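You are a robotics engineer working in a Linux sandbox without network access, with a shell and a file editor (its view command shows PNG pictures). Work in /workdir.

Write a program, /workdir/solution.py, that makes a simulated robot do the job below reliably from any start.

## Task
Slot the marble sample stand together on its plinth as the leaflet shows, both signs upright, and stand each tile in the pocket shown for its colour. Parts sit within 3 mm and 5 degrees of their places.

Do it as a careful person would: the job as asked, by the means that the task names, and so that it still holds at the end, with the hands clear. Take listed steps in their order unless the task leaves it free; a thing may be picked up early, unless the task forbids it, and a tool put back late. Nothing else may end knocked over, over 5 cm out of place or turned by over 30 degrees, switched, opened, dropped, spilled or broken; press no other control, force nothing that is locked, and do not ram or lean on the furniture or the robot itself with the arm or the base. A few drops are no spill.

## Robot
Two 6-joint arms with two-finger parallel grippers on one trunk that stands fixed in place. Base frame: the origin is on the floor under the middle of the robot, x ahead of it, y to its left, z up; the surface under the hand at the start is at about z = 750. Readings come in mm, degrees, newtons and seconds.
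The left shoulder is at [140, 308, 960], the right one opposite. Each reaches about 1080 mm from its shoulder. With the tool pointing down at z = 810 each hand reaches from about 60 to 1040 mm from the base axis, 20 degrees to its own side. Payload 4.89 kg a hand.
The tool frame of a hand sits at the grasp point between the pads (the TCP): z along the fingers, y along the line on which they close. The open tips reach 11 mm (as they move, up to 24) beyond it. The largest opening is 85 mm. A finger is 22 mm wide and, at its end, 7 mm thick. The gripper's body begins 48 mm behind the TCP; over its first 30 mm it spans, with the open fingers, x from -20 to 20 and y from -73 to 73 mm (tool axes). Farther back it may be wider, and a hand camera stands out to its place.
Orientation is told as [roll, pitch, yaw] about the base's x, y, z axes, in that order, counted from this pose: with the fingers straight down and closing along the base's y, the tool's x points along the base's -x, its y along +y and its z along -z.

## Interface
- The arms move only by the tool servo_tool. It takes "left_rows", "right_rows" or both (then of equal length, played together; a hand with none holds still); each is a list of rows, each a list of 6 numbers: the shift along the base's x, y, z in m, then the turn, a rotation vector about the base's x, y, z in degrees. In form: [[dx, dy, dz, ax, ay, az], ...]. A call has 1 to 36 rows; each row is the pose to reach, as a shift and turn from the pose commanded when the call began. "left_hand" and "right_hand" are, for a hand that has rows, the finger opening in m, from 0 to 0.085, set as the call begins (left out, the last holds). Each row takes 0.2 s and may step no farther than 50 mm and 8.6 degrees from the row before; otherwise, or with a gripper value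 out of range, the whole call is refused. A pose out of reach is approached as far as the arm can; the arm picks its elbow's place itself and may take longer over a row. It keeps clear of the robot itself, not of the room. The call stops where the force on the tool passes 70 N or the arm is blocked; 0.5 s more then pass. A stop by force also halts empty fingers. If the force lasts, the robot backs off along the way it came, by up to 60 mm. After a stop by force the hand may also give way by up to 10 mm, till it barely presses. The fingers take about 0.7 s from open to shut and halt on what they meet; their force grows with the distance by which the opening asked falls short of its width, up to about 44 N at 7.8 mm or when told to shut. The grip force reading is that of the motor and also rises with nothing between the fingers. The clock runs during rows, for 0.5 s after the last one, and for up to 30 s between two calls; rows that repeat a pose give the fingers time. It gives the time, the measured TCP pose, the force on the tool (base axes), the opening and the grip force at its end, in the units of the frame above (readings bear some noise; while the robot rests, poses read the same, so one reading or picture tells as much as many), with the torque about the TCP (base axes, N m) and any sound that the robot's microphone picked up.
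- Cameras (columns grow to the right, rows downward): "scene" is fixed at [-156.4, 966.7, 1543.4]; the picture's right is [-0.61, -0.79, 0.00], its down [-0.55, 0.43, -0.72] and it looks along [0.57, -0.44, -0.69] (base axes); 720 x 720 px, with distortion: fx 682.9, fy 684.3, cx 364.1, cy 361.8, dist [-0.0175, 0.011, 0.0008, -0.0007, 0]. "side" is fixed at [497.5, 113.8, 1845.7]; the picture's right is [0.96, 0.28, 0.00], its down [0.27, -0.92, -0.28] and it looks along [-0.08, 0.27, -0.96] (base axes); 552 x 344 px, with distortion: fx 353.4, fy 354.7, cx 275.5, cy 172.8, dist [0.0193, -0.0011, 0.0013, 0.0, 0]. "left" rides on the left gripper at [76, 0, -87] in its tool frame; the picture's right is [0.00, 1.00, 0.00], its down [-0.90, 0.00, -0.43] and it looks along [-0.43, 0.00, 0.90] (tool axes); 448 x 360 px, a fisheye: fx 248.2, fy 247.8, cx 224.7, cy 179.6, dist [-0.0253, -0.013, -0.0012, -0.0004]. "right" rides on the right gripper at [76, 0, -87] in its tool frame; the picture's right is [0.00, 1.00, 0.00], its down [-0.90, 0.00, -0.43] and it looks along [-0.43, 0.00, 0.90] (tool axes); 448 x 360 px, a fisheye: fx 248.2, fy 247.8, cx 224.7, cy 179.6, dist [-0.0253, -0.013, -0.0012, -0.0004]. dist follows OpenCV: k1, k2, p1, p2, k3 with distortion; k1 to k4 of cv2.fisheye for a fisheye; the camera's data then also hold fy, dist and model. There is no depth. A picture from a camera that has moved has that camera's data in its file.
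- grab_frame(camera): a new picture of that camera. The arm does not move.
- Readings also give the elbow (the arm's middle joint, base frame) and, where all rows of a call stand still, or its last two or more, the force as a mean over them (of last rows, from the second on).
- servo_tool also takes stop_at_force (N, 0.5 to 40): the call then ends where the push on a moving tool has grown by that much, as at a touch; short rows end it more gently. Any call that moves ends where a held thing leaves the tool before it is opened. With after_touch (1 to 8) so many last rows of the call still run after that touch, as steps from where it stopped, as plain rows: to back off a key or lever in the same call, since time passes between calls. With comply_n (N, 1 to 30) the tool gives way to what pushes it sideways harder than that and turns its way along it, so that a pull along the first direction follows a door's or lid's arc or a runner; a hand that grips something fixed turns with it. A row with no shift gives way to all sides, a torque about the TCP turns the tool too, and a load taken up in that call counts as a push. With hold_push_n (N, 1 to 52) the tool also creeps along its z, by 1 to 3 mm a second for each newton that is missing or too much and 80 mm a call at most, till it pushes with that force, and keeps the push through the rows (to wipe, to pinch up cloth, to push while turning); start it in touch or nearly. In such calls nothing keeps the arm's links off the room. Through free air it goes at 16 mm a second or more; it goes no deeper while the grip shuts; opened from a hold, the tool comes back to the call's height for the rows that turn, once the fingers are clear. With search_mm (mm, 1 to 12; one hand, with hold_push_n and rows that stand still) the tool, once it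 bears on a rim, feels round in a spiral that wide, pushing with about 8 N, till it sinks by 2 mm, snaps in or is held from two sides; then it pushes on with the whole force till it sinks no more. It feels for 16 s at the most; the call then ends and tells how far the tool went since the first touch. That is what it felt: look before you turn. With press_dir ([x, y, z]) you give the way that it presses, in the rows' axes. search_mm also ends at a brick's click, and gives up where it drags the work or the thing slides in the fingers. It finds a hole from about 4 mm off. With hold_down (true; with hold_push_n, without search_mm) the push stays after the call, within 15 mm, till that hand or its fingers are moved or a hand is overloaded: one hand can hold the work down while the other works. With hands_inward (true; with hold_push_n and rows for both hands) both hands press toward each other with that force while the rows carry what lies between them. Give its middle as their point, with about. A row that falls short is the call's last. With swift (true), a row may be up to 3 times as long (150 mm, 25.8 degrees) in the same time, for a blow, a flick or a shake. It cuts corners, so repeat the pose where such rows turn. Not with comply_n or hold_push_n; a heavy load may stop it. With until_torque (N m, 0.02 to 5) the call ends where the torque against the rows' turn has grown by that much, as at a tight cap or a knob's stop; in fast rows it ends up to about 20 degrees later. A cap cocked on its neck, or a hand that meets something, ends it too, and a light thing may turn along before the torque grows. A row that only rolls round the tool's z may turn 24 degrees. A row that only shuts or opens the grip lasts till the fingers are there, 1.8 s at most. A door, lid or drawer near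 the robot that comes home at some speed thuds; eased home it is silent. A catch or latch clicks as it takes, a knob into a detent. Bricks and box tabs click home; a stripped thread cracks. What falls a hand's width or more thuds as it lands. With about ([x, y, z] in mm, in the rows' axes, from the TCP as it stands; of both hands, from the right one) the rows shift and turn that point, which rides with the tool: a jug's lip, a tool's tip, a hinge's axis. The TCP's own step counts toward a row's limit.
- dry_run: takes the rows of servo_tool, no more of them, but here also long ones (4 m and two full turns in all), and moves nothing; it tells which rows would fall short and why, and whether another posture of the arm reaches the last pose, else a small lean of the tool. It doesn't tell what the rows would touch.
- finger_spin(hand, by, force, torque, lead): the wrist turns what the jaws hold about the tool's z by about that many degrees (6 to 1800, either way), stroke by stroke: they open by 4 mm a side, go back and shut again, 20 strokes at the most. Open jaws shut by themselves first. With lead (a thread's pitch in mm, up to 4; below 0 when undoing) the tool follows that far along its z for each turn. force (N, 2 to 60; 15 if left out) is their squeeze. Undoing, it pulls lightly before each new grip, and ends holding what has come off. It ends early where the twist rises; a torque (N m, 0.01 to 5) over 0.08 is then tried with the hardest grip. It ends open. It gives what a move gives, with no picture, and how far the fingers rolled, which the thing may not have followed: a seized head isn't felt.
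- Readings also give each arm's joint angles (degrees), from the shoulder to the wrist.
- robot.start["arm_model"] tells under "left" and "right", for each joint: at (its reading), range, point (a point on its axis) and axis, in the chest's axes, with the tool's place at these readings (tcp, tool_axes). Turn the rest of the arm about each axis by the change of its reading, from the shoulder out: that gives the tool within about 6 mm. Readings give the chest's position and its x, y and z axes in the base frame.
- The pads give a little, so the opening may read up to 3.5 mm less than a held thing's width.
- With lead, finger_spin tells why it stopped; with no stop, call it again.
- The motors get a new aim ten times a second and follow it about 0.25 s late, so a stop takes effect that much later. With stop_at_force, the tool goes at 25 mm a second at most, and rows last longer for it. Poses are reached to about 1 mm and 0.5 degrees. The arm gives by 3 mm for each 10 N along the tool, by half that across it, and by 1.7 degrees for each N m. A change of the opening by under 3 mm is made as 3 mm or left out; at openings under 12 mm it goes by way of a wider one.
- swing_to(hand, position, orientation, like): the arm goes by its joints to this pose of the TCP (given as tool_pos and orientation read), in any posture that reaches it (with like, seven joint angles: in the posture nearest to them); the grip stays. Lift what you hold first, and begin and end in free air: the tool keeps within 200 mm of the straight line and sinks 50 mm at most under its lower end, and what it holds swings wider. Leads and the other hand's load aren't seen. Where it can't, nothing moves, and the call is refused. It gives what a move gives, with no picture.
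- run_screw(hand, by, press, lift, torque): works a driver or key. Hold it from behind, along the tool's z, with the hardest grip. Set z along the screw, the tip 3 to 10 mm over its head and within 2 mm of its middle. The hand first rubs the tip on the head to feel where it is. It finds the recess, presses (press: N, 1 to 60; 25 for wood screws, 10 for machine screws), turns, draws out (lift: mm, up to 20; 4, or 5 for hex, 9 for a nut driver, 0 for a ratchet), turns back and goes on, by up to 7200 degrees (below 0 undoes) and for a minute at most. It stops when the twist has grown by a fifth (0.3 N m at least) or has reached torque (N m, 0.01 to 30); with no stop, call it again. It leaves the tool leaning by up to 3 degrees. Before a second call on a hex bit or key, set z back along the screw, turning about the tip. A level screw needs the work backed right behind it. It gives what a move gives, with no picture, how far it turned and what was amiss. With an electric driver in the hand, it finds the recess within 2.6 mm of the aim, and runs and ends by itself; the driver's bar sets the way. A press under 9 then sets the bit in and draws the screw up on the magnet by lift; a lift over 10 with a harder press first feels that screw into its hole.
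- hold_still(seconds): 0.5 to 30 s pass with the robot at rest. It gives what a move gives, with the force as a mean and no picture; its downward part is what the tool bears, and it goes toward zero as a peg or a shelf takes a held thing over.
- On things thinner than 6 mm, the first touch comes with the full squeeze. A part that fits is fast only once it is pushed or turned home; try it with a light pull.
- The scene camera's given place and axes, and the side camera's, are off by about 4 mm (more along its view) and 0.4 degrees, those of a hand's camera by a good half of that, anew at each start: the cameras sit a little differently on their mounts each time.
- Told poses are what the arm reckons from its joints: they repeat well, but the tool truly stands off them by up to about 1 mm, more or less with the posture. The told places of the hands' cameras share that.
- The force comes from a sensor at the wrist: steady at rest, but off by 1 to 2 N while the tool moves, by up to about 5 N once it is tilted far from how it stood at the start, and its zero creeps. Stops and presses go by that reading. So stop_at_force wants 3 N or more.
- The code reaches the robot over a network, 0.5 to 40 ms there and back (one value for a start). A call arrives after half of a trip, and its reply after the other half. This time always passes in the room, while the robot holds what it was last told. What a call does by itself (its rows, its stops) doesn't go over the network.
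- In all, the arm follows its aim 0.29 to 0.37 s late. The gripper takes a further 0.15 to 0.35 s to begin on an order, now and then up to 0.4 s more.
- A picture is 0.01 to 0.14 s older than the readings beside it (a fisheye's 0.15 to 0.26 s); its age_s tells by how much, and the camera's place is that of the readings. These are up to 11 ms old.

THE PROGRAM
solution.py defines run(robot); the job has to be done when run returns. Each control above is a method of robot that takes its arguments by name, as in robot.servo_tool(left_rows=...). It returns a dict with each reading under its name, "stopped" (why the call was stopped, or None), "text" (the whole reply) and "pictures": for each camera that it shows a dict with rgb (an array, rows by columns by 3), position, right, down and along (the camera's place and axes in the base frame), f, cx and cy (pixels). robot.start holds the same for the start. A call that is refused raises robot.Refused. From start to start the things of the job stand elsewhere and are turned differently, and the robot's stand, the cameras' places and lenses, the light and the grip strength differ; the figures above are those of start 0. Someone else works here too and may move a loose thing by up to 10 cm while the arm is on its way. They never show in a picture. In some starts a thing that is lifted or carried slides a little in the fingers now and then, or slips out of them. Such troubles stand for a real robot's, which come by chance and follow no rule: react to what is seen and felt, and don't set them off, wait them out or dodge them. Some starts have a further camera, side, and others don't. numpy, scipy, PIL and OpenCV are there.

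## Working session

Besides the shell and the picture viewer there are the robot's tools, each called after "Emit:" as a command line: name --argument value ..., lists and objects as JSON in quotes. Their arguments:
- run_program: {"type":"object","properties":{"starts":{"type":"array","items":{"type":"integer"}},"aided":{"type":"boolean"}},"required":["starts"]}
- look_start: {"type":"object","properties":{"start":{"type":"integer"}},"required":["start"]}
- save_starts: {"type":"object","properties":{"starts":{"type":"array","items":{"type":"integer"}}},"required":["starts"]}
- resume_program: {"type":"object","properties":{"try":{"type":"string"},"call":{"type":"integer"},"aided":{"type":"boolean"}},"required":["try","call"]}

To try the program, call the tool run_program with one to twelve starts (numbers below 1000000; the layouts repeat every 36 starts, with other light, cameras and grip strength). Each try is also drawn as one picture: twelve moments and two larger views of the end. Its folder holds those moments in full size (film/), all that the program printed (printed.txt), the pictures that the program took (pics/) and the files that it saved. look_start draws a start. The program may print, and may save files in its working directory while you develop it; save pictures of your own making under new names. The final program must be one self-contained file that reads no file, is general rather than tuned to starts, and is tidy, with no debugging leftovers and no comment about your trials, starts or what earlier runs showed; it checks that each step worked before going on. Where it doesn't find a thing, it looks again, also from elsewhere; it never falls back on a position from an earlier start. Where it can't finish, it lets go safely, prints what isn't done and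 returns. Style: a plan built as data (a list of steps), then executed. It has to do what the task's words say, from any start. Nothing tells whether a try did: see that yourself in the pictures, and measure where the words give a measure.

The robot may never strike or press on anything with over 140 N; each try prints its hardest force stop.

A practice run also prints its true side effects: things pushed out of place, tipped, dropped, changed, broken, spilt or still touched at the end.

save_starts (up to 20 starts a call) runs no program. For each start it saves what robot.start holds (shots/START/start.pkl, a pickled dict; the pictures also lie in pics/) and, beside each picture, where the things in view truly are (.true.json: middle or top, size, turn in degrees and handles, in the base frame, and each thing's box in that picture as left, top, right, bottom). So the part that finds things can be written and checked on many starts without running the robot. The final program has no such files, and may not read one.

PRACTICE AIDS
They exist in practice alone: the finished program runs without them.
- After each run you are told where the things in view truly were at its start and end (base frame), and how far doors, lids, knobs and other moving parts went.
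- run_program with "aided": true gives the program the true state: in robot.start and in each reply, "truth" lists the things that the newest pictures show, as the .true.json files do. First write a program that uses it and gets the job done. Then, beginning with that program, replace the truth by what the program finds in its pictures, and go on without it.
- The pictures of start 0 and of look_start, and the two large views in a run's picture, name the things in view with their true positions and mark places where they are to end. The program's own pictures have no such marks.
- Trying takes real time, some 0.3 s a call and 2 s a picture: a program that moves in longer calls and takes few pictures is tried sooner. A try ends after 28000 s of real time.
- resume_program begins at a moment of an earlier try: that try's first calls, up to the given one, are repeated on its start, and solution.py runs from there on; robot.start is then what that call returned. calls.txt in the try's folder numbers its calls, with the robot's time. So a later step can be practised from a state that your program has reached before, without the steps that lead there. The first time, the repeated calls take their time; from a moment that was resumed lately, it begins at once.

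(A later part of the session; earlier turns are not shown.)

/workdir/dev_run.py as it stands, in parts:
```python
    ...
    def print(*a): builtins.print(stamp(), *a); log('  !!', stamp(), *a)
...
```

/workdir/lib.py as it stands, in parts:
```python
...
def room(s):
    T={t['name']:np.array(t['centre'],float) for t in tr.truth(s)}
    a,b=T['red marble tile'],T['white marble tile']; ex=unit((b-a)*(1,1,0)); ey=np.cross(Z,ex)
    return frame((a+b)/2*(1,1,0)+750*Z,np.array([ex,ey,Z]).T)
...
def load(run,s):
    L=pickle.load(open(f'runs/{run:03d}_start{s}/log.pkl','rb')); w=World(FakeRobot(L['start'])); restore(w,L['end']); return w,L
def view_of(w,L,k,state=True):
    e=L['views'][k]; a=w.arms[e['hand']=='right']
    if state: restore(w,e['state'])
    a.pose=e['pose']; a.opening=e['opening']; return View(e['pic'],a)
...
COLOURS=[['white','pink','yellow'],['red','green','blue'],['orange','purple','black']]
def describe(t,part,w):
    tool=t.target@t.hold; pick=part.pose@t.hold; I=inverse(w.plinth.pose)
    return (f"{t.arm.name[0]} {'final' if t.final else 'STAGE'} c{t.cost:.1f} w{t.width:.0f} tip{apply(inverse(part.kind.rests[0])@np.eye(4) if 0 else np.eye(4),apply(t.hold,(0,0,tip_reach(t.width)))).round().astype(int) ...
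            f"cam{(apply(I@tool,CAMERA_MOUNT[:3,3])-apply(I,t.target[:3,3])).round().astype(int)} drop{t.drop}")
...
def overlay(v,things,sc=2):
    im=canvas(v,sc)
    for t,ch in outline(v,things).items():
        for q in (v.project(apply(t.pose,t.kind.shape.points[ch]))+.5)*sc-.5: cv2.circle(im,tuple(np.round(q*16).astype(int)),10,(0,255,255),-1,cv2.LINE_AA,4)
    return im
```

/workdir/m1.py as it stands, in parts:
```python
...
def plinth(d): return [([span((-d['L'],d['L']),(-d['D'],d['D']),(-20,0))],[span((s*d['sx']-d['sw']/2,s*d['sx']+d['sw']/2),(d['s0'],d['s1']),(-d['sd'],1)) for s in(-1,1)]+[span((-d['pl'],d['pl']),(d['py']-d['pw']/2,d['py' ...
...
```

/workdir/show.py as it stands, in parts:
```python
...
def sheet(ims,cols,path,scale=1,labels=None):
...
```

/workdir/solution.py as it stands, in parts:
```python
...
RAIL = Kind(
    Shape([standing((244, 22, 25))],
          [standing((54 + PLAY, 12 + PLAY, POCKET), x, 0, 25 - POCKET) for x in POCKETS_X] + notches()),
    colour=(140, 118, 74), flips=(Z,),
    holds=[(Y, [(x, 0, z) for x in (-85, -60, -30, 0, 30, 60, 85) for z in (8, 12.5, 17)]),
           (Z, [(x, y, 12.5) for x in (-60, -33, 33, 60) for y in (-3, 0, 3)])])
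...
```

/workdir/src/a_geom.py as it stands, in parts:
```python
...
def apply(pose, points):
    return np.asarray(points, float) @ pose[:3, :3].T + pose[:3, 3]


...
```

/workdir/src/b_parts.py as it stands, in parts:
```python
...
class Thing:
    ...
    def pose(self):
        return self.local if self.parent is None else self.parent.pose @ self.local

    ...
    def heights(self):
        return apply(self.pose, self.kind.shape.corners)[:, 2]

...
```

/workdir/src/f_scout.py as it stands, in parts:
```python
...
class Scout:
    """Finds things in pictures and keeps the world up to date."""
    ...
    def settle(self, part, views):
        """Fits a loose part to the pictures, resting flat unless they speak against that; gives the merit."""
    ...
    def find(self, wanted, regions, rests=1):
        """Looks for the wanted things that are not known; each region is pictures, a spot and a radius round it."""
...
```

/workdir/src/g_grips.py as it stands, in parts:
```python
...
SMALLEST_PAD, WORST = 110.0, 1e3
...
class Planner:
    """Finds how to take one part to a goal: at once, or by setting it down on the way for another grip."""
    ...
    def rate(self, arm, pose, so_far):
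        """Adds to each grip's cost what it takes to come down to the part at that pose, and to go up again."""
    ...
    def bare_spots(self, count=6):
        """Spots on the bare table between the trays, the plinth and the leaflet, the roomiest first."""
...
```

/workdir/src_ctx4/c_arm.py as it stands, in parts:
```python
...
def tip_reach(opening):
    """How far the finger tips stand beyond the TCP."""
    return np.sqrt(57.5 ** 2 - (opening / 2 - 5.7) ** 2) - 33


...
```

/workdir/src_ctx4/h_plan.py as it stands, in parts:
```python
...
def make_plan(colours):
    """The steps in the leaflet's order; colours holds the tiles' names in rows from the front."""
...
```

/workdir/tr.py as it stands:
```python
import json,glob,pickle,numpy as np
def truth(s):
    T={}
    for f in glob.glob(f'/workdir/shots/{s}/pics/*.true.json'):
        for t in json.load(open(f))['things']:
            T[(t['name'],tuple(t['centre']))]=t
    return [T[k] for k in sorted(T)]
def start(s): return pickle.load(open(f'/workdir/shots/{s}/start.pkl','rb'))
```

```bash
cd /workdir && cat src/g_grips.py src/i_work.py
```

```text
# ---------------------------------------------------------------- choosing grips

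SMALLEST_PAD, WORST = 110.0, 1e3


def opening_for(width, spare=4.5):
    return round(max(width + spare, 14.0), 1)


def hand_solids(width):
    """The hand, both shut on a part of that width and just open."""
    return np.vstack([gripper(opening_for(width)), gripper(width)[:10]])


def shows_slide(shape, tool):
    """Whether the hand's camera sees an edge of the held part that runs from one finger's side to the other's."""
    camera = tool @ CAMERA_MOUNT
    points = shape.points[np.abs(shape.tangents @ tool[:3, 1]) > 0.9]
    _, down, along = apply(inverse(camera), points).T
    points = points[(down > -0.72 * along) & (down < 0.5 * along)]
    return not hidden(blocks(shape.boxes), camera[:3, 3], points).all()


class Grips:
    """The ways to hold a kind of part: tool poses in the part's frame, with their widths and costs."""

    def __init__(self, kind):
        boxes, found = kind.shape.boxes, []
        pad = np.stack(np.meshgrid(np.arange(-10, 11, 2.0), 0, -np.arange(0.5, 37, 1.0)), axis=-1).reshape(-1, 3)
        for axis, spots in kind.holds:
            k = axis.argmax()
            for spot, sign, angle in itertools.product(spots, (-1, 1), np.arange(0, 360, 7.5)):
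                way = turn(angle * axis) @ np.roll(axis, 1)
                rotation = np.column_stack([np.cross(sign * axis, way), sign * axis, way])
                points = spot + pad @ rotation.T
                over = np.delete((points[:, None] > boxes[:, 0]) & (points[:, None] < boxes[:, 1]), k, axis=2).all(axis=2)
                lows = np.where(over, boxes[:, 0, k], np.inf).min(axis=1)
                highs = np.where(over, boxes[:, 1, k], -np.inf).max(axis=1)
                width, touching = highs.max() - lows.min(), (lows == lows.min()) & (highs == highs.max())
                if 0 < width < FULL_OPENING - 10 and 2 * touching.sum() >= SMALLEST_PAD:
                    tip = spot + axis * (lows.min() + width / 2 - spot[k])
                    lever = points[touching].mean(axis=0) - kind.pivot
                    cost = 3 * max(1 - touching.sum() / 220, 0) ** 2 + (np.linalg.norm(np.delete(lever, k)) / 55) ** 2
                    found.append((frame(tip - tip_reach(width) * way, rotation), round(width, 1), cost))
        tools, widths, costs = map(np.array, zip(*found))
        free = np.zeros(len(tools), bool)
        for width in set(widths):
            hand = np.delete(hand_solids(width), [0, 5, 17, 22], axis=0)
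            free[widths == width] = clearance(moved(hand, tools[widths == width]), blocks(boxes), limit=2) > 1
        self.tools, self.widths = tools[free], widths[free]
        self.costs = costs[free] + [1.5 * (not shows_slide(kind.shape, tool)) for tool in self.tools]

    def add(self, tool, width):
        nearest = self.widths[np.abs(self.widths - width).argmin()]
        self.tools, self.widths = np.vstack([self.tools, [tool]]), np.append(self.widths, nearest)
        self.costs = np.append(self.costs, 2.0)


@cache
def grips_of(kind):
    return Grips(kind)


@dataclass
class Transfer:
    """One pick and put: the hold is the tool's pose in the part's frame; the part is let go so far above its target."""
    arm: Arm
    hold: np.ndarray
    width: float
    target: np.ndarray
    drop: float
    final: bool
    cost: float


class Planner:
    """Finds how to take one part to a goal: at once, or by setting it down on the way for another grip."""

    def __init__(self, world, part):
        self.world, self.part, self.grips = world, part, copy.copy(grips_of(part.kind))
        self.held = np.zeros(len(self.grips.costs), bool)
        if part.parent:
            self.grips.add(inverse(part.local), round(part.parent.holding))
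            self.held = np.append(self.held, True)
        self.fixed = {arm: world.obstacles(arm, without=part, parked=True) for arm in world.working}

    def strain(self, arm, tools):
        """What reach and tilt cost at these tool poses."""
        tilt = angle_between(tools[..., :3, 2], -Z)
        slack = np.minimum(arm.slack(tools), arm.slack(shifted(tools, 40 * Z)) + 1)
        return np.where((slack > 2) & (tilt < 100), (tilt / 42) ** 2 + np.maximum(12 - slack, 0) / 6, WORST)

    def rate(self, arm, pose, so_far):
        """Adds to each grip's cost what it takes to come down to the part at that pose, and to go up again."""
        tools = pose @ self.grips.tools
        costs = so_far + self.strain(arm, tools)
        for width in set(self.grips.widths):
            chosen = (self.grips.widths == width) & (costs < WORST)
            if chosen.any():
                room = clearance(arm.solids(tools[chosen], hand_solids(width)), self.fixed[arm], 250 * Z, limit=5)
                costs[chosen] += np.where(room + self.held[chosen] > 0, 1.5 * (1 - room / 5) ** 2, WORST)
        return costs

    def finishes(self, arm, goal, drops, so_far):
        """For each grip its least cost with the put at the goal, and the target and drop that give it."""
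        ways = [(goal @ symmetry, drop) for symmetry in self.part.kind.symmetries for drop in drops]
        costs, back = [], self.world.plinth.pose[:3, 1]
        for target, drop in ways:
            cameras = (target @ self.grips.tools @ CAMERA_MOUNT)[:, :3, 3]
            behind = np.clip((cameras - goal[:3, 3]) @ back / 60, 0, 1)
            turning = gap(target, self.part.pose)[1] / 180 if self.part.parent else 0
            costs.append(self.rate(arm, shifted(target, drop * Z), so_far + 3 * behind + drop / 5 + turning))
        return np.min(costs, axis=0), [ways[k] for k in np.argmin(costs, axis=0)]

    def transfer(self, arm, costs, target, drop, final):
        best = costs.argmin()
        return Transfer(arm, self.grips.tools[best], self.grips.widths[best], target, drop, final, costs[best])

    def bare_spots(self, count=6):
        """Spots on the bare table between the trays, the plinth and the leaflet, the roomiest first."""
        world = self.world
        things = [thing for thing in world.things if thing is not self.part]
        corners = np.vstack([apply(thing.pose, thing.kind.shape.corners) for thing in things if not thing.kind.holds])
        hull = cv2.convexHull(np.float32(corners[corners[:, 2] < world.table + 25, :2]))
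        spots = world.plinth.pose[:3, 3] + np.array(grid(15, 24))
        spots = spots[[cv2.pointPolygonTest(hull, tuple(spot[:2]), True) > 15 for spot in spots]]
        posts = beam(spots + Z, spots + 2 * Z, 1, 1, X)[:, None]
        rooms = clearance(posts, np.vstack([thing.solids for thing in things]), 40 * Z, limit=70)
        for _ in range(count):
            best = rooms.argmax()
            if rooms[best] > 15:
                yield spots[best]
            rooms[np.linalg.norm(spots - spots[best], axis=1) < 60] = 0

    def stages(self):
        """Poses in which the part could stand by itself on the bare table, each with its cost."""
        poses, costs = zip(*[(frame(spot, turn(yaw * Z)) @ rest, 4 / tipping) for spot in self.bare_spots()
                             for rest, tipping in self.part.kind.stands for yaw in range(0, 360, 15)] or [(np.eye(4), WORST)])
        others = np.vstack([thing.solids for thing in self.world.things if thing is not self.part])
        room = clearance(moved(blocks([self.part.kind.shape.bounds]), np.array(poses)), others, 200 * Z, limit=40)
        return np.array(poses)[room > 12], (costs + 2 * (1 - room / 40))[room > 12]

    def by_stage(self, picks, goal, drops):
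        """The first of two transfers; failing that, one to a stage from which the search can start afresh."""
        arms, tools, (poses, bases) = list(picks), self.grips.tools, self.stages()
        puts = {arm: self.finishes(arm, goal, drops, self.grips.costs)[0] for arm in arms}

        def hope(ends):
            bounds = [(self.strain(arm, poses[:, None] @ tools[few]) + ends[arm][few]).min(axis=1)
                      for arm in arms for few in [np.argsort(ends[arm])[:240:2]]]
            return np.min(bounds, axis=0)

        options = []
        for k in np.argsort(bases + hope(picks) + np.minimum(hope(puts), WORST / 2))[:60]:
            first = min((self.transfer(arm, self.rate(arm, poses[k], picks[arm]), poses[k], 0, False) for arm in arms),
                        key=lambda transfer: transfer.cost)
            if first.cost < WORST:
                second = min(self.rate(arm, poses[k], puts[arm]).min() for arm in arms)
                first.cost += bases[k] + min(second, WORST / 2 + 20 * self.world.random.random())
                options.append(first)
                if sum(option.cost < WORST / 2 for option in options) >= 10:
                    break
        return options

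    def plan(self, goal, drops=(0,)):
        """The next transfer on the way to the goal, or None."""
        part = self.part
        picks = {arm: np.where(self.held & (arm is part.parent), 0, WORST) if part.parent else
                 self.rate(arm, part.pose, self.grips.costs) for arm in self.world.working}
        options = []
        for arm, so_far in picks.items():
            costs, ways = self.finishes(arm, goal, drops, so_far)
            options.append(self.transfer(arm, costs, *ways[costs.argmin()], True))
        if min(option.cost for option in options) > 14 and min(costs.min() for costs in picks.values()) < WORST:
            options += self.by_stage(picks, goal, drops)
        best = min(options, key=lambda option: option.cost + 6 * (not option.final))
        return best if best.cost < WORST else None
# ---------------------------------------------------------------- doing the steps

ABOVE, CAUGHT = 3.0, 1.2
HOPS = (0, 0.8, -0.8, 1.7, -1.7)
TRIES, FACE_ON = 12, 40.0


class Fitter:
    """Carries out the steps of a plan, and checks each before the next."""

    def __init__(self, world, scout):
        self.world, self.scout = world, scout

    def goal(self, step):
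        """The step's place, shifted and turned with the parts that it bears on."""
        points = step.points
        shifts = np.array([apply(inverse(step.place) @ (other.part.local @ inverse(other.place) if other else np.eye(4))
                                 @ step.place, point) - point for other, point in step.bearings])
        return nudged(self.world.plinth.pose @ step.place, points, shifts * (1, 1, 0))

    def choose(self, step):
        """The part that is easiest to take to the step's place, and its next transfer."""
        world = self.world
        self.scout.find_missing()
        parts = [part for part in world.parts if part.kind is step.kind and part.known and part.parent is not world.plinth]
        parts = [part for part in parts if part.parent] or parts
        options = [(Planner(world, part).plan(self.goal(step), step.drops), part) for part in parts]
        options = [option for option in options if option[0]]
        if not options:
            for part in parts:
                if part.parent is None:
                    part.forget()
            raise NoWay(f'no way is found to take {step.label}')
        transfer, part = min(options, key=lambda option: option[0].cost)
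        if transfer.final:
            symmetry = inverse(self.goal(step)) @ transfer.target
            part.local = part.local @ inverse(symmetry)
            transfer.hold, transfer.target = symmetry @ transfer.hold, self.goal(step)
        return part, transfer

    def roomy_opening(self, arm, part, tool, width):
        """The opening that leaves most room between the part and its neighbours, for the way down or up."""
        fixed = self.world.obstacles(arm, without=part, parked=True)
        openings = [opening_for(width, spare) for spare in (4.5, 7, 10, 14, 19, 24)]
        rooms = [float(clearance(arm.solids(tool, gripper(opening)), fixed, 250 * Z)) for opening in openings]
        if rooms[0] < -1:
            raise Changed(f'there is no room for the hand at the {part.name}')
        return max(zip(np.minimum(np.add(rooms, 1), (np.array(openings) - width) / 2).round(1), openings))[1]

    def clear_of(self, part, tool, opening):
        """The tool's pose raised till the fingers are just over the part."""
        fingers = moved(gripper(opening)[:10], tool)
        return shifted(tool, max(part.heights.max() + 8 - (fingers[:, 0, 2] - extents(fingers)[:, 2]).min(), 10) * Z)

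    def pick(self, part, transfer):
        world, arm, views = self.world, transfer.arm, []
        for high in (True, False):
            grasp = part.pose @ transfer.hold
            opening = self.roomy_opening(arm, part, grasp, transfer.width)
            world.travel(arm, self.clear_of(part, grasp, opening), opening, stay_above=high)
            views.append(world.look(arm))
            self.scout.confirm(part, views)
        grasp = part.pose @ transfer.hold
        opening = self.roomy_opening(arm, part, grasp, transfer.width)
        over = shifted(grasp, (arm.aim[2, 3] - grasp[2, 3]) * Z)
        try:
            arm.go(line(arm.aim, over) + line(over, grasp, 5), opening, rest=1, stop_at_force=7)
            slip = inverse(arm.pose) @ part.pose @ transfer.hold
            arm.go([], max(transfer.width - 10, 0))
            if not -4.5 < arm.opening - transfer.width < 2:
                raise Trouble(f'the fingers did not close on the {part.name}')
        except Trouble:
            arm.play([], opening)
            arm.play(line(arm.aim, shifted(arm.aim, (over[2, 3] - arm.aim[2, 3]) * Z), 15))
            part.forget()
            raise
        part.parent, arm.holding = arm, arm.opening
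        part.local = frame(slip[:3, 3] * (1, 0, 1), turn(turn_of(slip) * Y)) @ inverse(transfer.hold)
        arm.go([shifted(arm.aim, height * Z) for height in (2, 5, 9, 14)])

    def bring(self, part, goal, height):
        """Takes the held part to a height over its goal, looking twice; goal gives the pose as it is known by then."""
        arm = part.parent
        for high in (True, False):
            planned = goal() @ inverse(part.local)
            self.world.travel(arm, shifted(planned, (height + 2) * Z), stay_above=high)
            self.scout.measure(arm)
            if max(gap(goal() @ inverse(part.local), planned)) > 4:
                raise Changed(f'the {part.name} has slid, or its place has moved')

    def resisted(self, arm, unloaded, points):
        """How far the arm gives at these points under the push that it feels."""
        force, moment = arm.force - unloaded[0], arm.moment - unloaded[1]
        return (0.3 * force[2] + np.cross(np.radians(1.7 * moment), points - arm.pose[:3, 3])[:, 2]).max()

    def insert(self, step, part, drop):
        """Lowers the held part past each rim; where it catches, it is rocked about, then set on a little aside.

        Gives the height at which it is stuck, or None if it has gone in.
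        """
        arm, goal, points = part.parent, self.goal(step), step.points
        shifts, unloaded = np.tile((step.rims[0] + ABOVE) * Z, (2, 1)), (arm.force, arm.moment)

        def tool(shifts):
            return nudged(goal, points, shifts) @ inverse(part.local)

        def pass_gate(rim, depth, ends):
            lowered = np.isin(range(2), ends)[:, None]
            circles = [radius * turn(45 * k * Z) @ X for radius in (1.6, 2.6) for k in range(8)]
            for hop in HOPS:
                over, under = (np.where(lowered, shifts * (1, 1, 0) + height * Z, shifts) + hop * X
                               for height in (rim + ABOVE, max(rim - depth, drop)))
                start = over if hop else np.minimum(over, shifts)
                lift = [tool(over - hop * X), tool(over)] if hop else []
                for rows in (lift + [tool(start)] + line(tool(start), tool(under), 2),
                             [tool(under + lowered * circle) for circle in circles] + [tool(under)]):
                    arm.go(rows, rest=2)
                    if self.resisted(arm, unloaded, apply(goal, points[ends])) < CAUGHT:
                        shifts[:] = under
                        return True
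            return False

        both = np.argsort(np.linalg.norm(apply(part.local, points), axis=1))
        groups = [both] if step.bearings[0][0] is step.bearings[1][0] else [both[:1], both[1:]]
        for rim in step.rims:
            if not all(pass_gate(rim, depth, ends) for depth, ends in [(3, ends) for ends in groups] + [(5.5, both)]):
                arm.go(line(arm.aim, tool(shifts * (1, 1, 0) + (rim + 1) * Z), 2), rest=2)
                return rim
        arm.go(line(arm.aim, tool(shifts * (1, 1, 0) + (drop or -0.5) * Z), 2), rest=2)
        self.resisted(arm, unloaded, apply(goal, points))
        return None

    def let_go(self, part, pose, parent=None):
        arm = part.parent
        try:
            opening = self.roomy_opening(arm, part, arm.aim, arm.holding)
        except Changed:
            opening = opening_for(arm.holding)
        arm.go([], opening)
        part.put(pose, parent)
        arm.go(line(arm.aim, self.clear_of(part, arm.aim, opening), 10), rest=2)
        arm.settle()

    def set_down(self, part, target):
        """Puts the held part on the bare table."""
        arm = part.parent
        self.bring(part, lambda: target, 8)
        arm.play(line(arm.aim, shifted(target, -3 * Z) @ inverse(part.local), 1), rest=2, stop_at_force=3)
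        self.let_go(part, target)

    def put(self, step, part, drop):
        arm = part.parent
        self.bring(part, lambda: self.goal(step), step.rims[0] + ABOVE + 2)
        stuck = self.insert(step, part, drop)
        self.scout.follow_held(self.world.look(arm), part)
        distance, angle = gap(part.pose, shifted(self.goal(step), (stuck or drop) * Z))
        if stuck == step.rims[0] or distance > 5 or angle > 5:
            arm.go(line(arm.aim, shifted(arm.aim, (step.rims[0] + 12 - (stuck or drop)) * Z), 3))
            raise Trouble(f'{step.label} does not go in')
        step.part = part
        self.let_go(part, self.goal(step), self.world.plinth)

    def recover(self):
        """After trouble, finds out whether the hands still hold their parts."""
        for arm in self.world.working:
            part = self.world.held(arm)
            if part:
                arm.play([], rest=2)
                if arm.opening < arm.holding - 2:
                    part.forget()

    def fit(self, step):
        for _ in range(TRIES):
            try:
                view = None
                if step.part not in self.world.fitted:
                    part, transfer = self.choose(step)
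                    if part.parent is None:
                        self.pick(part, transfer)
                    if not transfer.final:
                        self.set_down(part, transfer.target)
                        continue
                    self.put(step, part, transfer.drop)
                    if transfer.width > FACE_ON:
                        view = self.world.look(transfer.arm)
                if self.scout.seated(step, view):
                    return
                print(f'{step.label} does not sit in its place')
            except Trouble as trouble:
                print(f'{step.label}: {trouble}')
                self.recover()
        step.part = None
        raise Trouble(f'{step.label} could not be fitted')

    def review(self, plan):
        """Looks over the finished stand, and gives the steps to check or do again; parts that bear others are left."""
        world, scout = self.world, self.scout
        back = world.plinth.pose[:3, 1]
        views = [world.inspect(world.plinth.centre + 60 * Z, 300, sight=unit(turn(angle * Z) @ back * 0.6 - Z))
                 for angle in (-50, 50)]
        views = [view for view in views if view]
        scout.fit_stand(views, world.plinth.pose)
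        bearing = {other for step in plan for other, _ in step.bearings}
        return [step for step in plan if not scout.check_seat(step, views) and step not in bearing]

    def withdraw(self):
        """Sets down what is still held and takes the hands away."""
        world = self.world
        for arm in world.arms:
            part = world.held(arm)
            for spot in Planner(world, part).bare_spots() if part else []:
                try:
                    self.set_down(part, shifted(part.pose, spot - (*part.centre[:2], part.heights.min())))
                    break
                except Trouble:
                    self.recover()
                    if not world.held(arm):
                        break
        for arm in sorted(world.working, key=lambda arm: gap(arm.aim, arm.home)[0]):
            try:
                world.park(arm)
            except Trouble as trouble:
                print(trouble)
```

```bash
cd /workdir && cat dev_log.py dev_run.py lib.py nt.sh ov.py mock.py build.py; time python _m.py 27
```

```text
import pickle, time
LOG = dict(views=[], notes=[])
def instrument(robot):
    """keeps every picture with the world's state, and the robot's time"""
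    robot.now = 0.0
    servo = robot.servo_tool
    def servo2(**k):
        r = servo(**k); robot.now = r.get('time', 0); robot.last = r; robot.ncalls += 1
        if r['stopped']: print(f'   [{robot.now:.0f}s #{robot.ncalls}] stopped: {r["stopped"]}')
        return r
    robot.ncalls = 0
    robot.servo_tool = servo2
    def look(self, arm):
        r = robot.grab_frame(camera=arm.name); p = r['pictures'][arm.name]; robot.ncalls += 1
        LOG['views'].append(dict(hand=arm.name, pose=arm.pose, opening=arm.opening, pic=p, t=robot.now, call=robot.ncalls, state=snapshot(self), truth=r.get('truth')))
        v = View(p, arm); v.number = len(LOG['views']) - 1
        return v
    World.look = look
def snapshot(w):
    every = [w.plinth, w.leaflet, *w.trays, *w.parts]
    return dict(things=[(None if t.local is None else t.local.copy(), None if t.parent is None else t.parent.name) for t in every],
                arms=[(a.camera.local.copy(), a.balance.copy(), a.calibrated, a.pose.copy(), a.aim.copy(), a.opening) for a in w.arms])
def dump(robot, w):
    LOG['end'] = snapshot(w); LOG['start'] = robot.start
    pickle.dump(LOG, open('log.pkl', 'wb'))
def spy(cls, name, after):
    old = getattr(cls, name)
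    def new(self, *a, **k):
        r = old(self, *a, **k); after(self, r, *a, **k); return r
    setattr(cls, name, new)
def f1(v): return '(' + ' '.join(f'{x:.1f}' for x in np.ravel(v)) + ')'
def dp(a, b):
    d = inverse(a) @ b; return f1(d[:3, 3]) + f1(turn_of(d))
def log(*a): LOG['notes'].append(' '.join(map(str, a)))
def true_error(part):
    T = LOG['views'][-1]['truth']
    key = {'brass plate': 'plate', 'header sign': 'header'}.get(part.name, part.name.split()[0])
    T = [t for t in T or [] if key in t['name']]
    if not T or not part.known: return ''
    t = min(T, key=lambda t: np.linalg.norm(part.centre - t['centre']))
    return 'ERR' + f1((part.centre - t['centre']) @ part.pose[:3, :3]) + f't{t.get("tilt")}'
def watch(robot):
    def stamp(): return f'[{robot.now:.0f}s #{robot.ncalls} v{len(LOG["views"]) - 1}]'
    global print
    import builtins
    def print(*a): builtins.print(stamp(), *a); log('  !!', stamp(), *a)
    oi = World.__init__
    def init(self, r): oi(self, r); LOG['world'] = self
    World.__init__ = init
    def chosen(self, r, step):
        part, t = r
        log(stamp(), step.label, t.arm.name[0], 'final' if t.final else 'STAGE', f'c{t.cost:.1f} w{t.width:.0f} drop{t.drop} tip', f1(apply(t.hold, (0, 0, tip_reach(t.width)))), 'way', f1(t.hold[:3, 2]))
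        self.cur = step
    spy(Fitter, 'choose', chosen)
    of = Fitter.fit
    def fit(self, step):
        w = self.world; LOG['steps'].append(dict(call=robot.ncalls, label=step.label, state=snapshot(w), fitted=[w.parts.index(p) for p in LOG['order']]))
        self.cur = step; of(self, step); LOG['order'].append(step.part)
    Fitter.fit = fit
    spy(Scout, 'read_leaflet', lambda self, r: (LOG.update(colours=r), log(stamp(), 'surveyed', [t.name for t in (*self.world.trays, *self.world.parts) if not t.known])))
    spy(Scout, 'seek', lambda self, r, wanted, around: log('  ', stamp(), 'seek', r, [p.name for p in wanted if not p.known]))
    oj = Scout.judge
    def judge(self, *a): r = oj(self, *a); self.merits = getattr(self, 'merits', [])[-12:] + [r]; return r
    Scout.judge = judge
    oc = Scout.confirm
    def confirm(self, part, views):
        before = part.pose
        try: oc(self, part, views)
        finally:
            if part.known: log('  ', stamp(), f'confirm {self.merits[-1]:.2f}', dp(before, part.pose), f'z{part.heights.min() - 750:.1f} tilt{angle_between(np.abs(part.pose[2, :3]).max() * Z, Z):.1f}', true_error(part))
            else: log('  ', stamp(), f'confirm {self.merits[-1]:.2f} gone')
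    Scout.confirm = confirm
    spy(Fitter, 'pick', lambda self, r, part, t: log('  ', stamp(), f'held w{t.arm.opening:.1f} F', f1(t.arm.force)))
    oh = Scout.follow_held
    def follow_held(self, view, part):
        a = part.local; r = oh(self, view, part); d = part.local @ inverse(a)
        log('  ', stamp(), f'in hand {r:.2f}', f1(d[:3, 3]) + f1(turn_of(d)), true_error(part)); return r
    Scout.follow_held = follow_held
    ofs = Scout.fit_stand
    def fit_stand(self, views, pose):
        r = ofs(self, views, pose); log('        ', stamp(), f'stand {r:.2f}', dp(pose, self.world.plinth.pose)); return r
    Scout.fit_stand = fit_stand
    def res(self, r, arm, unloaded, points):
        part = self.world.held(arm); g = self.goal(self.cur)
        log('     ', stamp(), f'give {r:.1f} F', f1(arm.force - unloaded[0]), 'M', f1(10 * (arm.moment - unloaded[1])), 'at', f1(apply(inverse(g) @ part.pose, self.cur.points) - self.cur.points))
    spy(Fitter, 'resisted', res)
    def checked(self, r, step, views):
        n = 1 + 3 * len(step.rims); part = step.part
        log('  ', stamp(), f'seat {step.label} {r} {self.merits[-n]:.2f}/{max(self.merits[-n:]):.2f}', dp(self.world.plinth.pose @ step.place, part.pose), true_error(part))
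    spy(Scout, 'check_seat', checked)
real_run = run
def run(robot):
    instrument(robot); watch(robot); LOG['steps'], LOG['order'] = [], []
    try: real_run(robot)
    except Exception:
        import traceback; print(traceback.format_exc()[-700:])
    finally:
        w = LOG.pop('world'); LOG.pop('order'); dump(robot, w); open('notes.txt', 'w').write('\n'.join(LOG['notes']) + '\n')
import os; os.environ["OMP_NUM_THREADS"]=os.environ["OPENBLAS_NUM_THREADS"]="1"
import build,time,pickle,glob,sys,os
open('/tmp/sol_%d.py'%os.getpid(),'w').write(build.source())
exec(compile(build.source(),'/tmp/sol_%d.py'%os.getpid(),'exec'))
from show import sheet
import tr
np.set_printoptions(precision=2,suppress=True,linewidth=200)
class FakeRobot:
    def __init__(s,st): s.start=st
def draw(im,view,kind,pose,sc=1,col=(0,255,0)):
    P=apply(pose,kind.shape.points); P=P[~hidden(blocks(kind.shape.boxes,pose),view.eye,P)]
    for q in (view.project(P)+.5)*sc-.5: cv2.circle(im,tuple(np.round(np.clip(q,-999,9999)*16).astype(int)),10,col,-1,cv2.LINE_AA,4)
def canvas(view,sc=1): return cv2.resize(np.clip(view.rgb,0,255).astype(np.uint8),None,fx=sc,fy=sc,interpolation=cv2.INTER_CUBIC)
def kind_of(name):
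    for k,v in (('plinth',PLINTH),('side',SIDE),('rail',RAIL),('header',HEADER),('plate',PLATE)):
        if k in name: return v
    return TILES[name.split()[0]] if 'tile' in name else None
def load_survey(s,run='008'):
    st,pics=pickle.load(open(f'runs/{run}_start{s}/survey.pkl','rb')); w=World(FakeRobot(st)); V=[]
    for h,T,o,p,tag in pics:
        a=w.arms[h=='right']; a.pose=T; a.opening=o; v=View(p,a); v.tag=tag; v.hand=h; V.append(v)
    return w,V
def show_all(views,things,path='v/a.png',sc=1.6,cols=2):
    ims=[]
    for v in views:
        im=canvas(v,sc)
        for t,ch in outline(v,things).items():
            for q in (v.project(apply(t.pose,t.kind.shape.points[ch]))+.5)*sc-.5: cv2.circle(im,tuple(np.round(q*16).astype(int)),9,(0,255,255),-1,cv2.LINE_AA,4)
        ims.append(im)
    sheet(ims,cols,path)
def calibrated_(s):
    w,V=load_survey(s); ov=[v for v in V if v.tag in('over','cal')]
    r=max(Finder(PLINTH,PLINTH.rests[0],ov,[750.],w.random).search(np.array([500,200,0]),1000),key=lambda x:x[0]); w.plinth.put(r[1])
    free={w.plinth:np.array([5,5,.3,.1,.1,3])}; w.plinth.local[2,3]=750
    for a in w.arms: free[a.camera]=np.array([2.5,2.5,2.5,.25,.25,.25])
    refine(V,[w.plinth],free); return w,V
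def room(s):
    T={t['name']:np.array(t['centre'],float) for t in tr.truth(s)}
    a,b=T['red marble tile'],T['white marble tile']; ex=unit((b-a)*(1,1,0)); ey=np.cross(Z,ex)
    return frame((a+b)/2*(1,1,0)+750*Z,np.array([ex,ey,Z]).T)
def rect(v,T,xs,ys,res):
    x=np.arange(*xs,res); y=np.arange(ys[1],ys[0],-res)
    P=np.stack(np.broadcast_arrays(x[None],y[:,None],0.),-1); px=v.project(apply(T,P))
    return np.clip(v.colours(px)*v.framed(px)[...,None],0,255).astype(np.uint8)
def restore(w,state):
    every=[w.plinth,w.leaflet,*w.trays,*w.parts]; par={'plinth':w.plinth,'left':w.arms[0],'right':w.arms[1],None:None}
    for t,(l,p) in zip(every,state['things']): t.local=None if l is None else l.copy(); t.parent=par[p]
    for a,(c,b,cal,pose,aim,o) in zip(w.arms,state['arms']): a.camera.local=c.copy(); a.balance=b; a.calibrated=cal; a.pose=pose; a.aim=aim; a.opening=o
def load(run,s):
    L=pickle.load(open(f'runs/{run:03d}_start{s}/log.pkl','rb')); w=World(FakeRobot(L['start'])); restore(w,L['end']); return w,L
def view_of(w,L,k,state=True):
    e=L['views'][k]; a=w.arms[e['hand']=='right']
    if state: restore(w,e['state'])
    a.pose=e['pose']; a.opening=e['opening']; return View(e['pic'],a)
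def against_truth(w,s,T=None):
    T=T or tr.truth(s); o=[]
    for p in [w.plinth]+w.parts:
        if not p.known: o.append(p.name+' ?'); continue
        c=[x for x in T if kind_of(x['name']) is p.kind]
        if c:
            x=min(c,key=lambda x:np.linalg.norm(p.centre-x['centre'])); d=p.centre-x['centre']
            o.append(f"{p.name.split()[0]}({d[0]:.0f},{d[1]:.0f},{d[2]:.0f})"+(f"t{np.degrees(np.arccos(p.pose[2,2])):.0f}" if p.pose[2,2]<.9995 else ''))
    return ' '.join(o)
COLOURS=[['white','pink','yellow'],['red','green','blue'],['orange','purple','black']]
def describe(t,part,w):
    tool=t.target@t.hold; pick=part.pose@t.hold; I=inverse(w.plinth.pose)
    return (f"{t.arm.name[0]} {'final' if t.final else 'STAGE'} c{t.cost:.1f} w{t.width:.0f} tip{apply(inverse(part.kind.rests[0])@np.eye(4) if 0 else np.eye(4),apply(t.hold,(0,0,tip_reach(t.width)))).round().astype(int)} tilt{angle_between(pick[:3,2],-Z):.0f}/{angle_between(tool[:3,2],-Z):.0f} "
            f"cam{(apply(I@tool,CAMERA_MOUNT[:3,3])-apply(I,t.target[:3,3])).round().astype(int)} drop{t.drop}")
def after(w,L,k):
    """view k with the world as it was fitted to it (the state stored with the next picture)"""
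    restore(w,L['views'][k+1]['state'] if k+1<len(L['views']) else L['end']); return view_of(w,L,k,False)
def overlay(v,things,sc=2):
    im=canvas(v,sc)
    for t,ch in outline(v,things).items():
        for q in (v.project(apply(t.pose,t.kind.shape.points[ch]))+.5)*sc-.5: cv2.circle(im,tuple(np.round(q*16).astype(int)),10,(0,255,255),-1,cv2.LINE_AA,4)
    return im
#!/bin/bash
# nt.sh RUNDIR PATTERN [N]: the notes of the step(s) that match
awk -v p="$2" '/^\[/{on=($0~p)} on' runs/$1/notes.txt | head -${3:-30} | sed 's/  */ /g; s/-0\.0/0/g; s/0\.0/0/g' | cut -c1-150
# ov.py RUN START k k ... : overlays as fitted
from lib import *
w,L=load(int(sys.argv[1]),int(sys.argv[2])); ims=[]; ks=sys.argv[3:]
for k in ks:
    v=after(w,L,int(k)); v.rgb=255*(v.rgb/255)**.75; ims.append(overlay(v,w.things,2 if len(ks)<=4 else 1.5))
sheet(ims,2 if len(ks)<=4 else 3,'v/a.png')
from lib import *
class Mock:
    """kinematic stand-in for the robot"""
    class Refused(Exception): pass
    def __init__(s,n):
        s.start=dict(tr.start(n)); s.start['truth']=tr.truth(n); s.t=0; s.calls=0; s.pics=0
        s.arms={h:Arm(FakeRobot(s.start),h) for h in('left','right')}; s.rep=dict(s.start)
    def servo_tool(s,**k):
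        h='left' if 'left_rows' in k else 'right'; a=s.arms[h]; rows=np.array(k[h+'_rows']); assert 1<=len(rows)<=36
        d=np.diff(np.vstack([np.zeros(6),rows]),axis=0)
        assert np.linalg.norm(d[:,:3],axis=1).max()<=.05,d
        R=Rotation.from_rotvec(np.vstack([np.zeros(3),rows[:,3:]]),degrees=True); assert np.degrees((R[1:]*R[:-1].inv()).magnitude()).max()<8.6
        s.worst=max(getattr(s,'worst',0),np.linalg.norm(d[:,3:],axis=1).max())
        P=frame(a.pose[:3,3]+1000*rows[:,:3],turn(rows[:,3:])@a.pose[:3,:3]); assert a.slack(P).min()>-2,a.slack(P)
        a.pose=P[-1]; s.t+=.2*len(rows)+.6; s.calls+=1
        s.rep[h+'_tool_pos']=a.pose[:3,3]; s.rep[h+'_orientation']=Rotation.from_matrix(a.pose[:3,:3]@TOOL_DOWN).as_euler('xyz',degrees=True)
        if h+'_hand' in k: s.rep[h+'_grip_width']=1000*k[h+'_hand']
        s.rep['stopped']=None; return dict(s.rep)
    def grab_frame(s,camera): s.pics+=1; return s.start
import glob,sys
def source(extra=(),upto='z'):
    fs=[f for f in sorted(glob.glob('/workdir/src/?_*.py')) if f.split('/')[-1][0]<=upto]+list(extra)
    return '\n\n'.join(open(f).read().rstrip()+'\n' for f in fs)
if __name__=='__main__':
    open('/workdir/solution.py','w').write(source(sys.argv[1:]))
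the brass plate l final c0.9 w5 tip[ 0  0 17] tilt0/0 cam[ 76   0 128] drop0 0 0
the left side l final c0.2 w10 tip[ 0 26 50] tilt8/7 cam[  0 -64 151] drop0 26 13
the right side l final c0.2 w10 tip[ 0 26 50] tilt8/7 cam[  0 -64 151] drop0 59 27
the front rail l final c0.9 w22 tip[ 0  0 12] tilt7/7 cam[-90   0 113] drop0 88 40
the middle rail l final c0.7 w22 tip[ 0  0 12] tilt15/15 cam[-102    0  100] drop0 121 58
the back rail: no way is found to take the back railTraceback (most recent call last):
  File "/workdir/_m.py", line 22, in <module>
    for st in plan: f.fit(st)
                    ~~~~~^^^^
  File "/tmp/sol_4593.py", line 1786, in fit
    part, transfer = self.choose(step)
                     ~~~~~~~~~~~^^^^^^
  File "<string>", line 4, in new
  File "/tmp/sol_4593.py", line 1633, in choose
    self.scout.find_missing()
    ~~~~~~~~~~~~~~~~~~~~~~~^^
  File "/tmp/sol_4593.py", line 1291, in find_missing
    self.seek(self.world.unfitted, part.last_seen)
    ~~~~~~~~~^^^^^^^^^^^^^^^^^^^^^^^^^^^^^^^^^^^^^
  File "/tmp/sol_4593.py", line 1163, in seek
    return any(self.find(wanted, [(self.views_of(spot), spot, 250)], rests=6)
               for spot in spots if np.linalg.norm(spot - middle) < WORK_RADIUS)
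  File "/tmp/sol_4593.py", line 1163, in <genexpr>
    return any(self.find(wanted, [(self.views_of(spot), spot, 250)], rests=6)
               ~~~~~~~~~^^^^^^^^^^^^^^^^^^^^^^^^^^^^^^^^^^^^^^^^^^^^^^^^^^^^^
  File "/tmp/sol_4593.py", line 1141, in find
    costs = [[colour_gap(guess.shown, thing.kind.colour) ** 2 if guess.kind.shape is thing.kind.shape else 1e6
              ~~~~~~~~~~^^^^^^^^^^^^^^^^^^^^^^^^^^^^^^^^
  File "/tmp/sol_4593.py", line 916, in colour_gap
    ratio = np.log((np.maximum(a, 0) + 8) / np.add(b, 8))
                    ~~~~~~~~~~^^^^^^
TypeError: '>=' not supported between instances of 'NoneType' and 'int'

real	0m11.177s
user	0m10.863s
sys	0m0.285s
```

```bash
cd /workdir && (time python _m.py 30) 2>&1 | tail -25; (python _m.py 11) 2>&1 | tail -22 | cut -c1-130
```

```text
                     ~~~~~~~~~~~^^^^^^
  File "<string>", line 4, in new
  File "/tmp/sol_4612.py", line 1633, in choose
    self.scout.find_missing()
    ~~~~~~~~~~~~~~~~~~~~~~~^^
  File "/tmp/sol_4612.py", line 1291, in find_missing
    self.seek(self.world.unfitted, part.last_seen)
    ~~~~~~~~~^^^^^^^^^^^^^^^^^^^^^^^^^^^^^^^^^^^^^
  File "/tmp/sol_4612.py", line 1163, in seek
    return any(self.find(wanted, [(self.views_of(spot), spot, 250)], rests=6)
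               for spot in spots if np.linalg.norm(spot - middle) < WORK_RADIUS)
  File "/tmp/sol_4612.py", line 1163, in <genexpr>
    return any(self.find(wanted, [(self.views_of(spot), spot, 250)], rests=6)
               ~~~~~~~~~^^^^^^^^^^^^^^^^^^^^^^^^^^^^^^^^^^^^^^^^^^^^^^^^^^^^^
  File "/tmp/sol_4612.py", line 1141, in find
    costs = [[colour_gap(guess.shown, thing.kind.colour) ** 2 if guess.kind.shape is thing.kind.shape else 1e6
              ~~~~~~~~~~^^^^^^^^^^^^^^^^^^^^^^^^^^^^^^^^
  File "/tmp/sol_4612.py", line 916, in colour_gap
    ratio = np.log((np.maximum(a, 0) + 8) / np.add(b, 8))
                    ~~~~~~~~~~^^^^^^
TypeError: '>=' not supported between instances of 'NoneType' and 'int'

real	0m13.492s
user	0m12.906s
sys	0m0.538s
the brass plate r final c0.9 w5 tip[ 0  0 17] tilt1/0 cam[ 76   0 128] drop0 0 0
the left side r final c3.0 w10 tip[ 0  0 30] tilt23/23 cam[  0  28 162] drop0 28 14
the right side l final c2.8 w10 tip[ 0  0 30] tilt31/30 cam[   0 -122   89] drop0 66 29
the front rail l final c0.9 w22 tip[ 0  0 13] tilt8/7 cam[ 90   0 113] drop0 103 44
the middle rail l final c0.1 w22 tip[0 0 8] tilt1/0 cam[ 76   0 119] drop0 132 61
the back rail l final c0.2 w22 tip[0 0 8] tilt12/0 cam[ 76   0 119] drop0 165 79
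the header sign r final c0.4 w6 tip[35  0 18] tilt1/0 cam[111   0 129] drop0 196 96
the orange tile r final c2.7 w54 tip[ 0  0 30] tilt15/15 cam[  0  46 153] drop0 233 115
the black tile l final c0.3 w54 tip[ 0 -3 30] tilt8/8 cam[  0 -92 127] drop0 255 127
the purple tile r final c7.6 w54 tip[ 0 -3 48] tilt1/0 cam[  0  73 155] drop8 283 141
the red tile l final c2.7 w54 tip[ 0 -3 45] tilt15/15 cam[  0 -49 168] drop0 308 155
the blue tile l final c2.8 w54 tip[ 0  3 30] tilt21/23 cam[   0 -108  100] drop0 343 172
the green tile r final c7.6 w54 tip[ 0  3 48] tilt1/0 cam[  0  79 155] drop8 370 186
the white tile r final c3.2 w54 tip[ 0 -3 30] tilt7/8 cam[  0  58 146] drop0 400 202
the yellow tile r final c4.6 w54 tip[ 0  0 30] tilt6/8 cam[  0  61 146] drop0 423 214
the pink tile l STAGE c5.4 w54 tip[ 0  3 30] tilt16/15 cam[ 95  26 114] drop0 447 226
the pink tile l final c4.6 w54 tip[ 0  3 48] tilt0/0 cam[  0 -73 155] drop8 470 237
[]
511.40000000000026
```

```bash
cd /workdir && cat > _a.py <<'E'
from lib import *
w,L=load(9,27)
for p in w.parts:
    if p.kind is RAIL: print(p.centre, p.pose[:3,:3].round(2).tolist(), p.heights.min())
print(len(L['views']))
for t in tr.truth(27):
    if 'rail' in t['name']: print(t)
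ims=[overlay(view_of(w,L,k,False),w.things,1.5) for k in (2,3,4,5)]
sheet(ims,2,'v/a.png')
E
python _a.py
```

```text
[255.66 742.64 759.04] [[0.02, 0.02, -1.0], [-1.0, 0.0, -0.02], [0.0, 1.0, 0.02]] 747.5633872028503
[362.09 836.78 773.27] [[-0.04, -1.0, 0.0], [1.0, -0.04, -0.0], [0.0, 0.0, 1.0]] 760.5218623423036
[296.89 263.61 773.37] [[0.01, -1.0, 0.02], [1.0, 0.01, -0.0], [0.0, 0.02, 1.0]] 760.4599867817291
12
{'name': 'sample rail', 'centre': [256.0, 742.0, 761.0], 'size': [244.0, 22.0, 25.0], 'yaw': 91.0, 'tilt': 90, 'foot_top_z': [750.0, 772.0], 'box': [73, 133, 197, 157]}
{'name': 'sample rail', 'centre': [297.0, 264.0, 774.0], 'size': [244.0, 22.0, 25.0], 'yaw': -91.0, 'tilt': 0, 'foot_top_z': [762.0, 787.0], 'box': [-21, 165, 15, 178]}
{'name': 'sample rail', 'centre': [363.0, 837.0, 774.0], 'size': [244.0, 22.0, 25.0], 'yaw': -88.0, 'tilt': 0, 'foot_top_z': [762.0, 787.0], 'box': [120, 188, 249, 211]}
```

View /workdir/v/a.png

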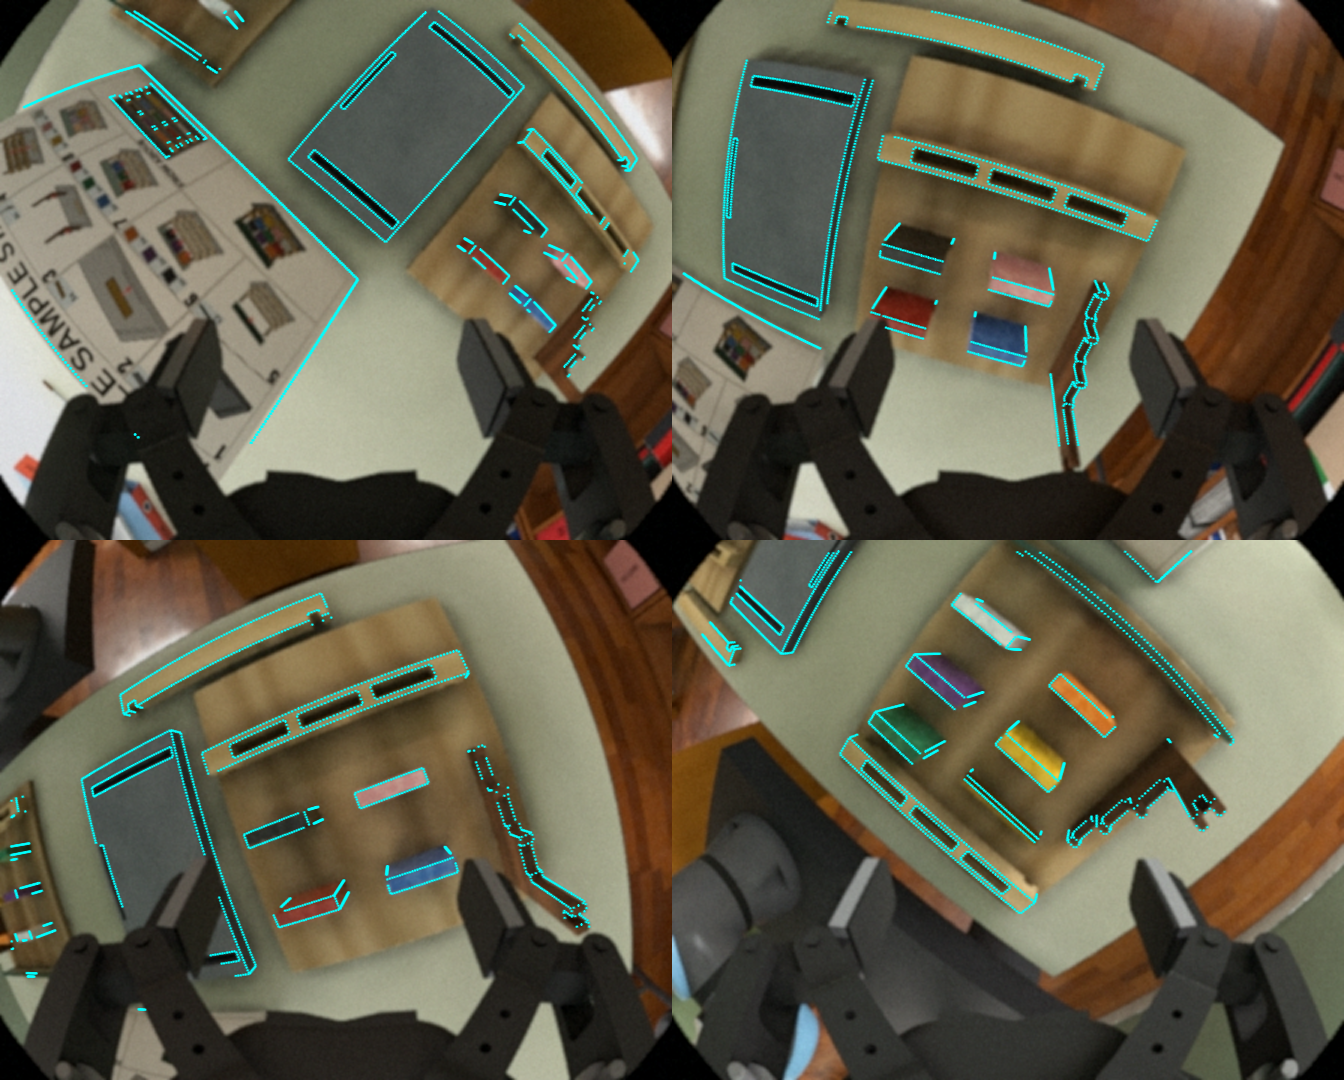

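```bash
cd /workdir && cat > _a.py <<'E'
from lib import *
w,L=load(9,27); s=27
S=Scout(w); V=[view_of(w,L,k,False) for k in range(len(L['views']))][:10]
for a in w.arms: a.pose=a.aim=a.home
F=room(s); S.find(w.trays,[(V,apply(F,(k*295,-70,0)),100) for k in (-1,1)])
p=[p for p in w.parts if p.kind is RAIL][0]
print(S.settle(p,V), p.centre,p.heights.min())
P=Planner(w,p); a=w.arms[0]
c=P.rate(a,p.pose,P.grips.costs); print((c<WORST).sum(), c.min())
for k in np.argsort(c)[:5]: print(c[k],P.grips.widths[k],apply(P.grips.tools[k],(0,0,tip_reach(25))),(p.pose@P.grips.tools[k])[:3,2])
print([ (np.round(r[:3,:3][2]),t) for r,t in RAIL.stands])
print(list(P.bare_spots()))
plan=make_plan(COLOURS); st=plan[5]
t=P.plan(w.plinth.pose@st.place); print(t and describe(t,p,w), t and t.target)
E
python _a.py
```

```text
0.7824546156806019 [256.42 742.36 760.74] 749.7359119471408
3 2.7849751614711016
2.7849751614711016 25.0 [33.   3.  12.5] [ 0.  0. -1.]
4.60234010810004 25.0 [-33.    3.   12.5] [ 0.  0. -1.]
5.604577276056496 25.0 [33.   3.  12.5] [ 0.  0. -1.]
1000.0031721005996 22.0 [ 0.1   0.   16.87] [-0.81  0.59 -0.  ]
1000.0031721005996 22.0 [ 0.1   0.   16.87] [-0.81  0.59 -0.  ]
[(array([0., 0., 1.]), np.float64(41.98873197286825)), (array([0., 1., 0.]), np.float64(46.892351569220395)), (array([ 0., -1.,  0.]), np.float64(48.01126802713174)), (array([ 0.,  0., -1.]), np.float64(39.639204289725924)), (array([-1.,  0.,  0.]), np.float64(5.3710820011118106)), (array([1., 0., 0.]), np.float64(4.7679657144755145))]
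[array([550.1 , 453.7 , 748.28]), array([295.1 , 468.7 , 748.28]), array([355.1 , 468.7 , 748.28]), array([415.1 , 468.7 , 748.28]), array([475.1 , 468.7 , 748.28]), array([595.1 , 498.7 , 748.28])]
l STAGE c10.6 w25 tip[33  3 12] tilt0/90 cam[113 -17 109] drop0 [[ -0.     0.97   0.26 291.86]
 [ -0.    -0.26   0.97 456.62]
 [  1.     0.     0.   870.28]
 [  0.     0.     0.     1.  ]]
```

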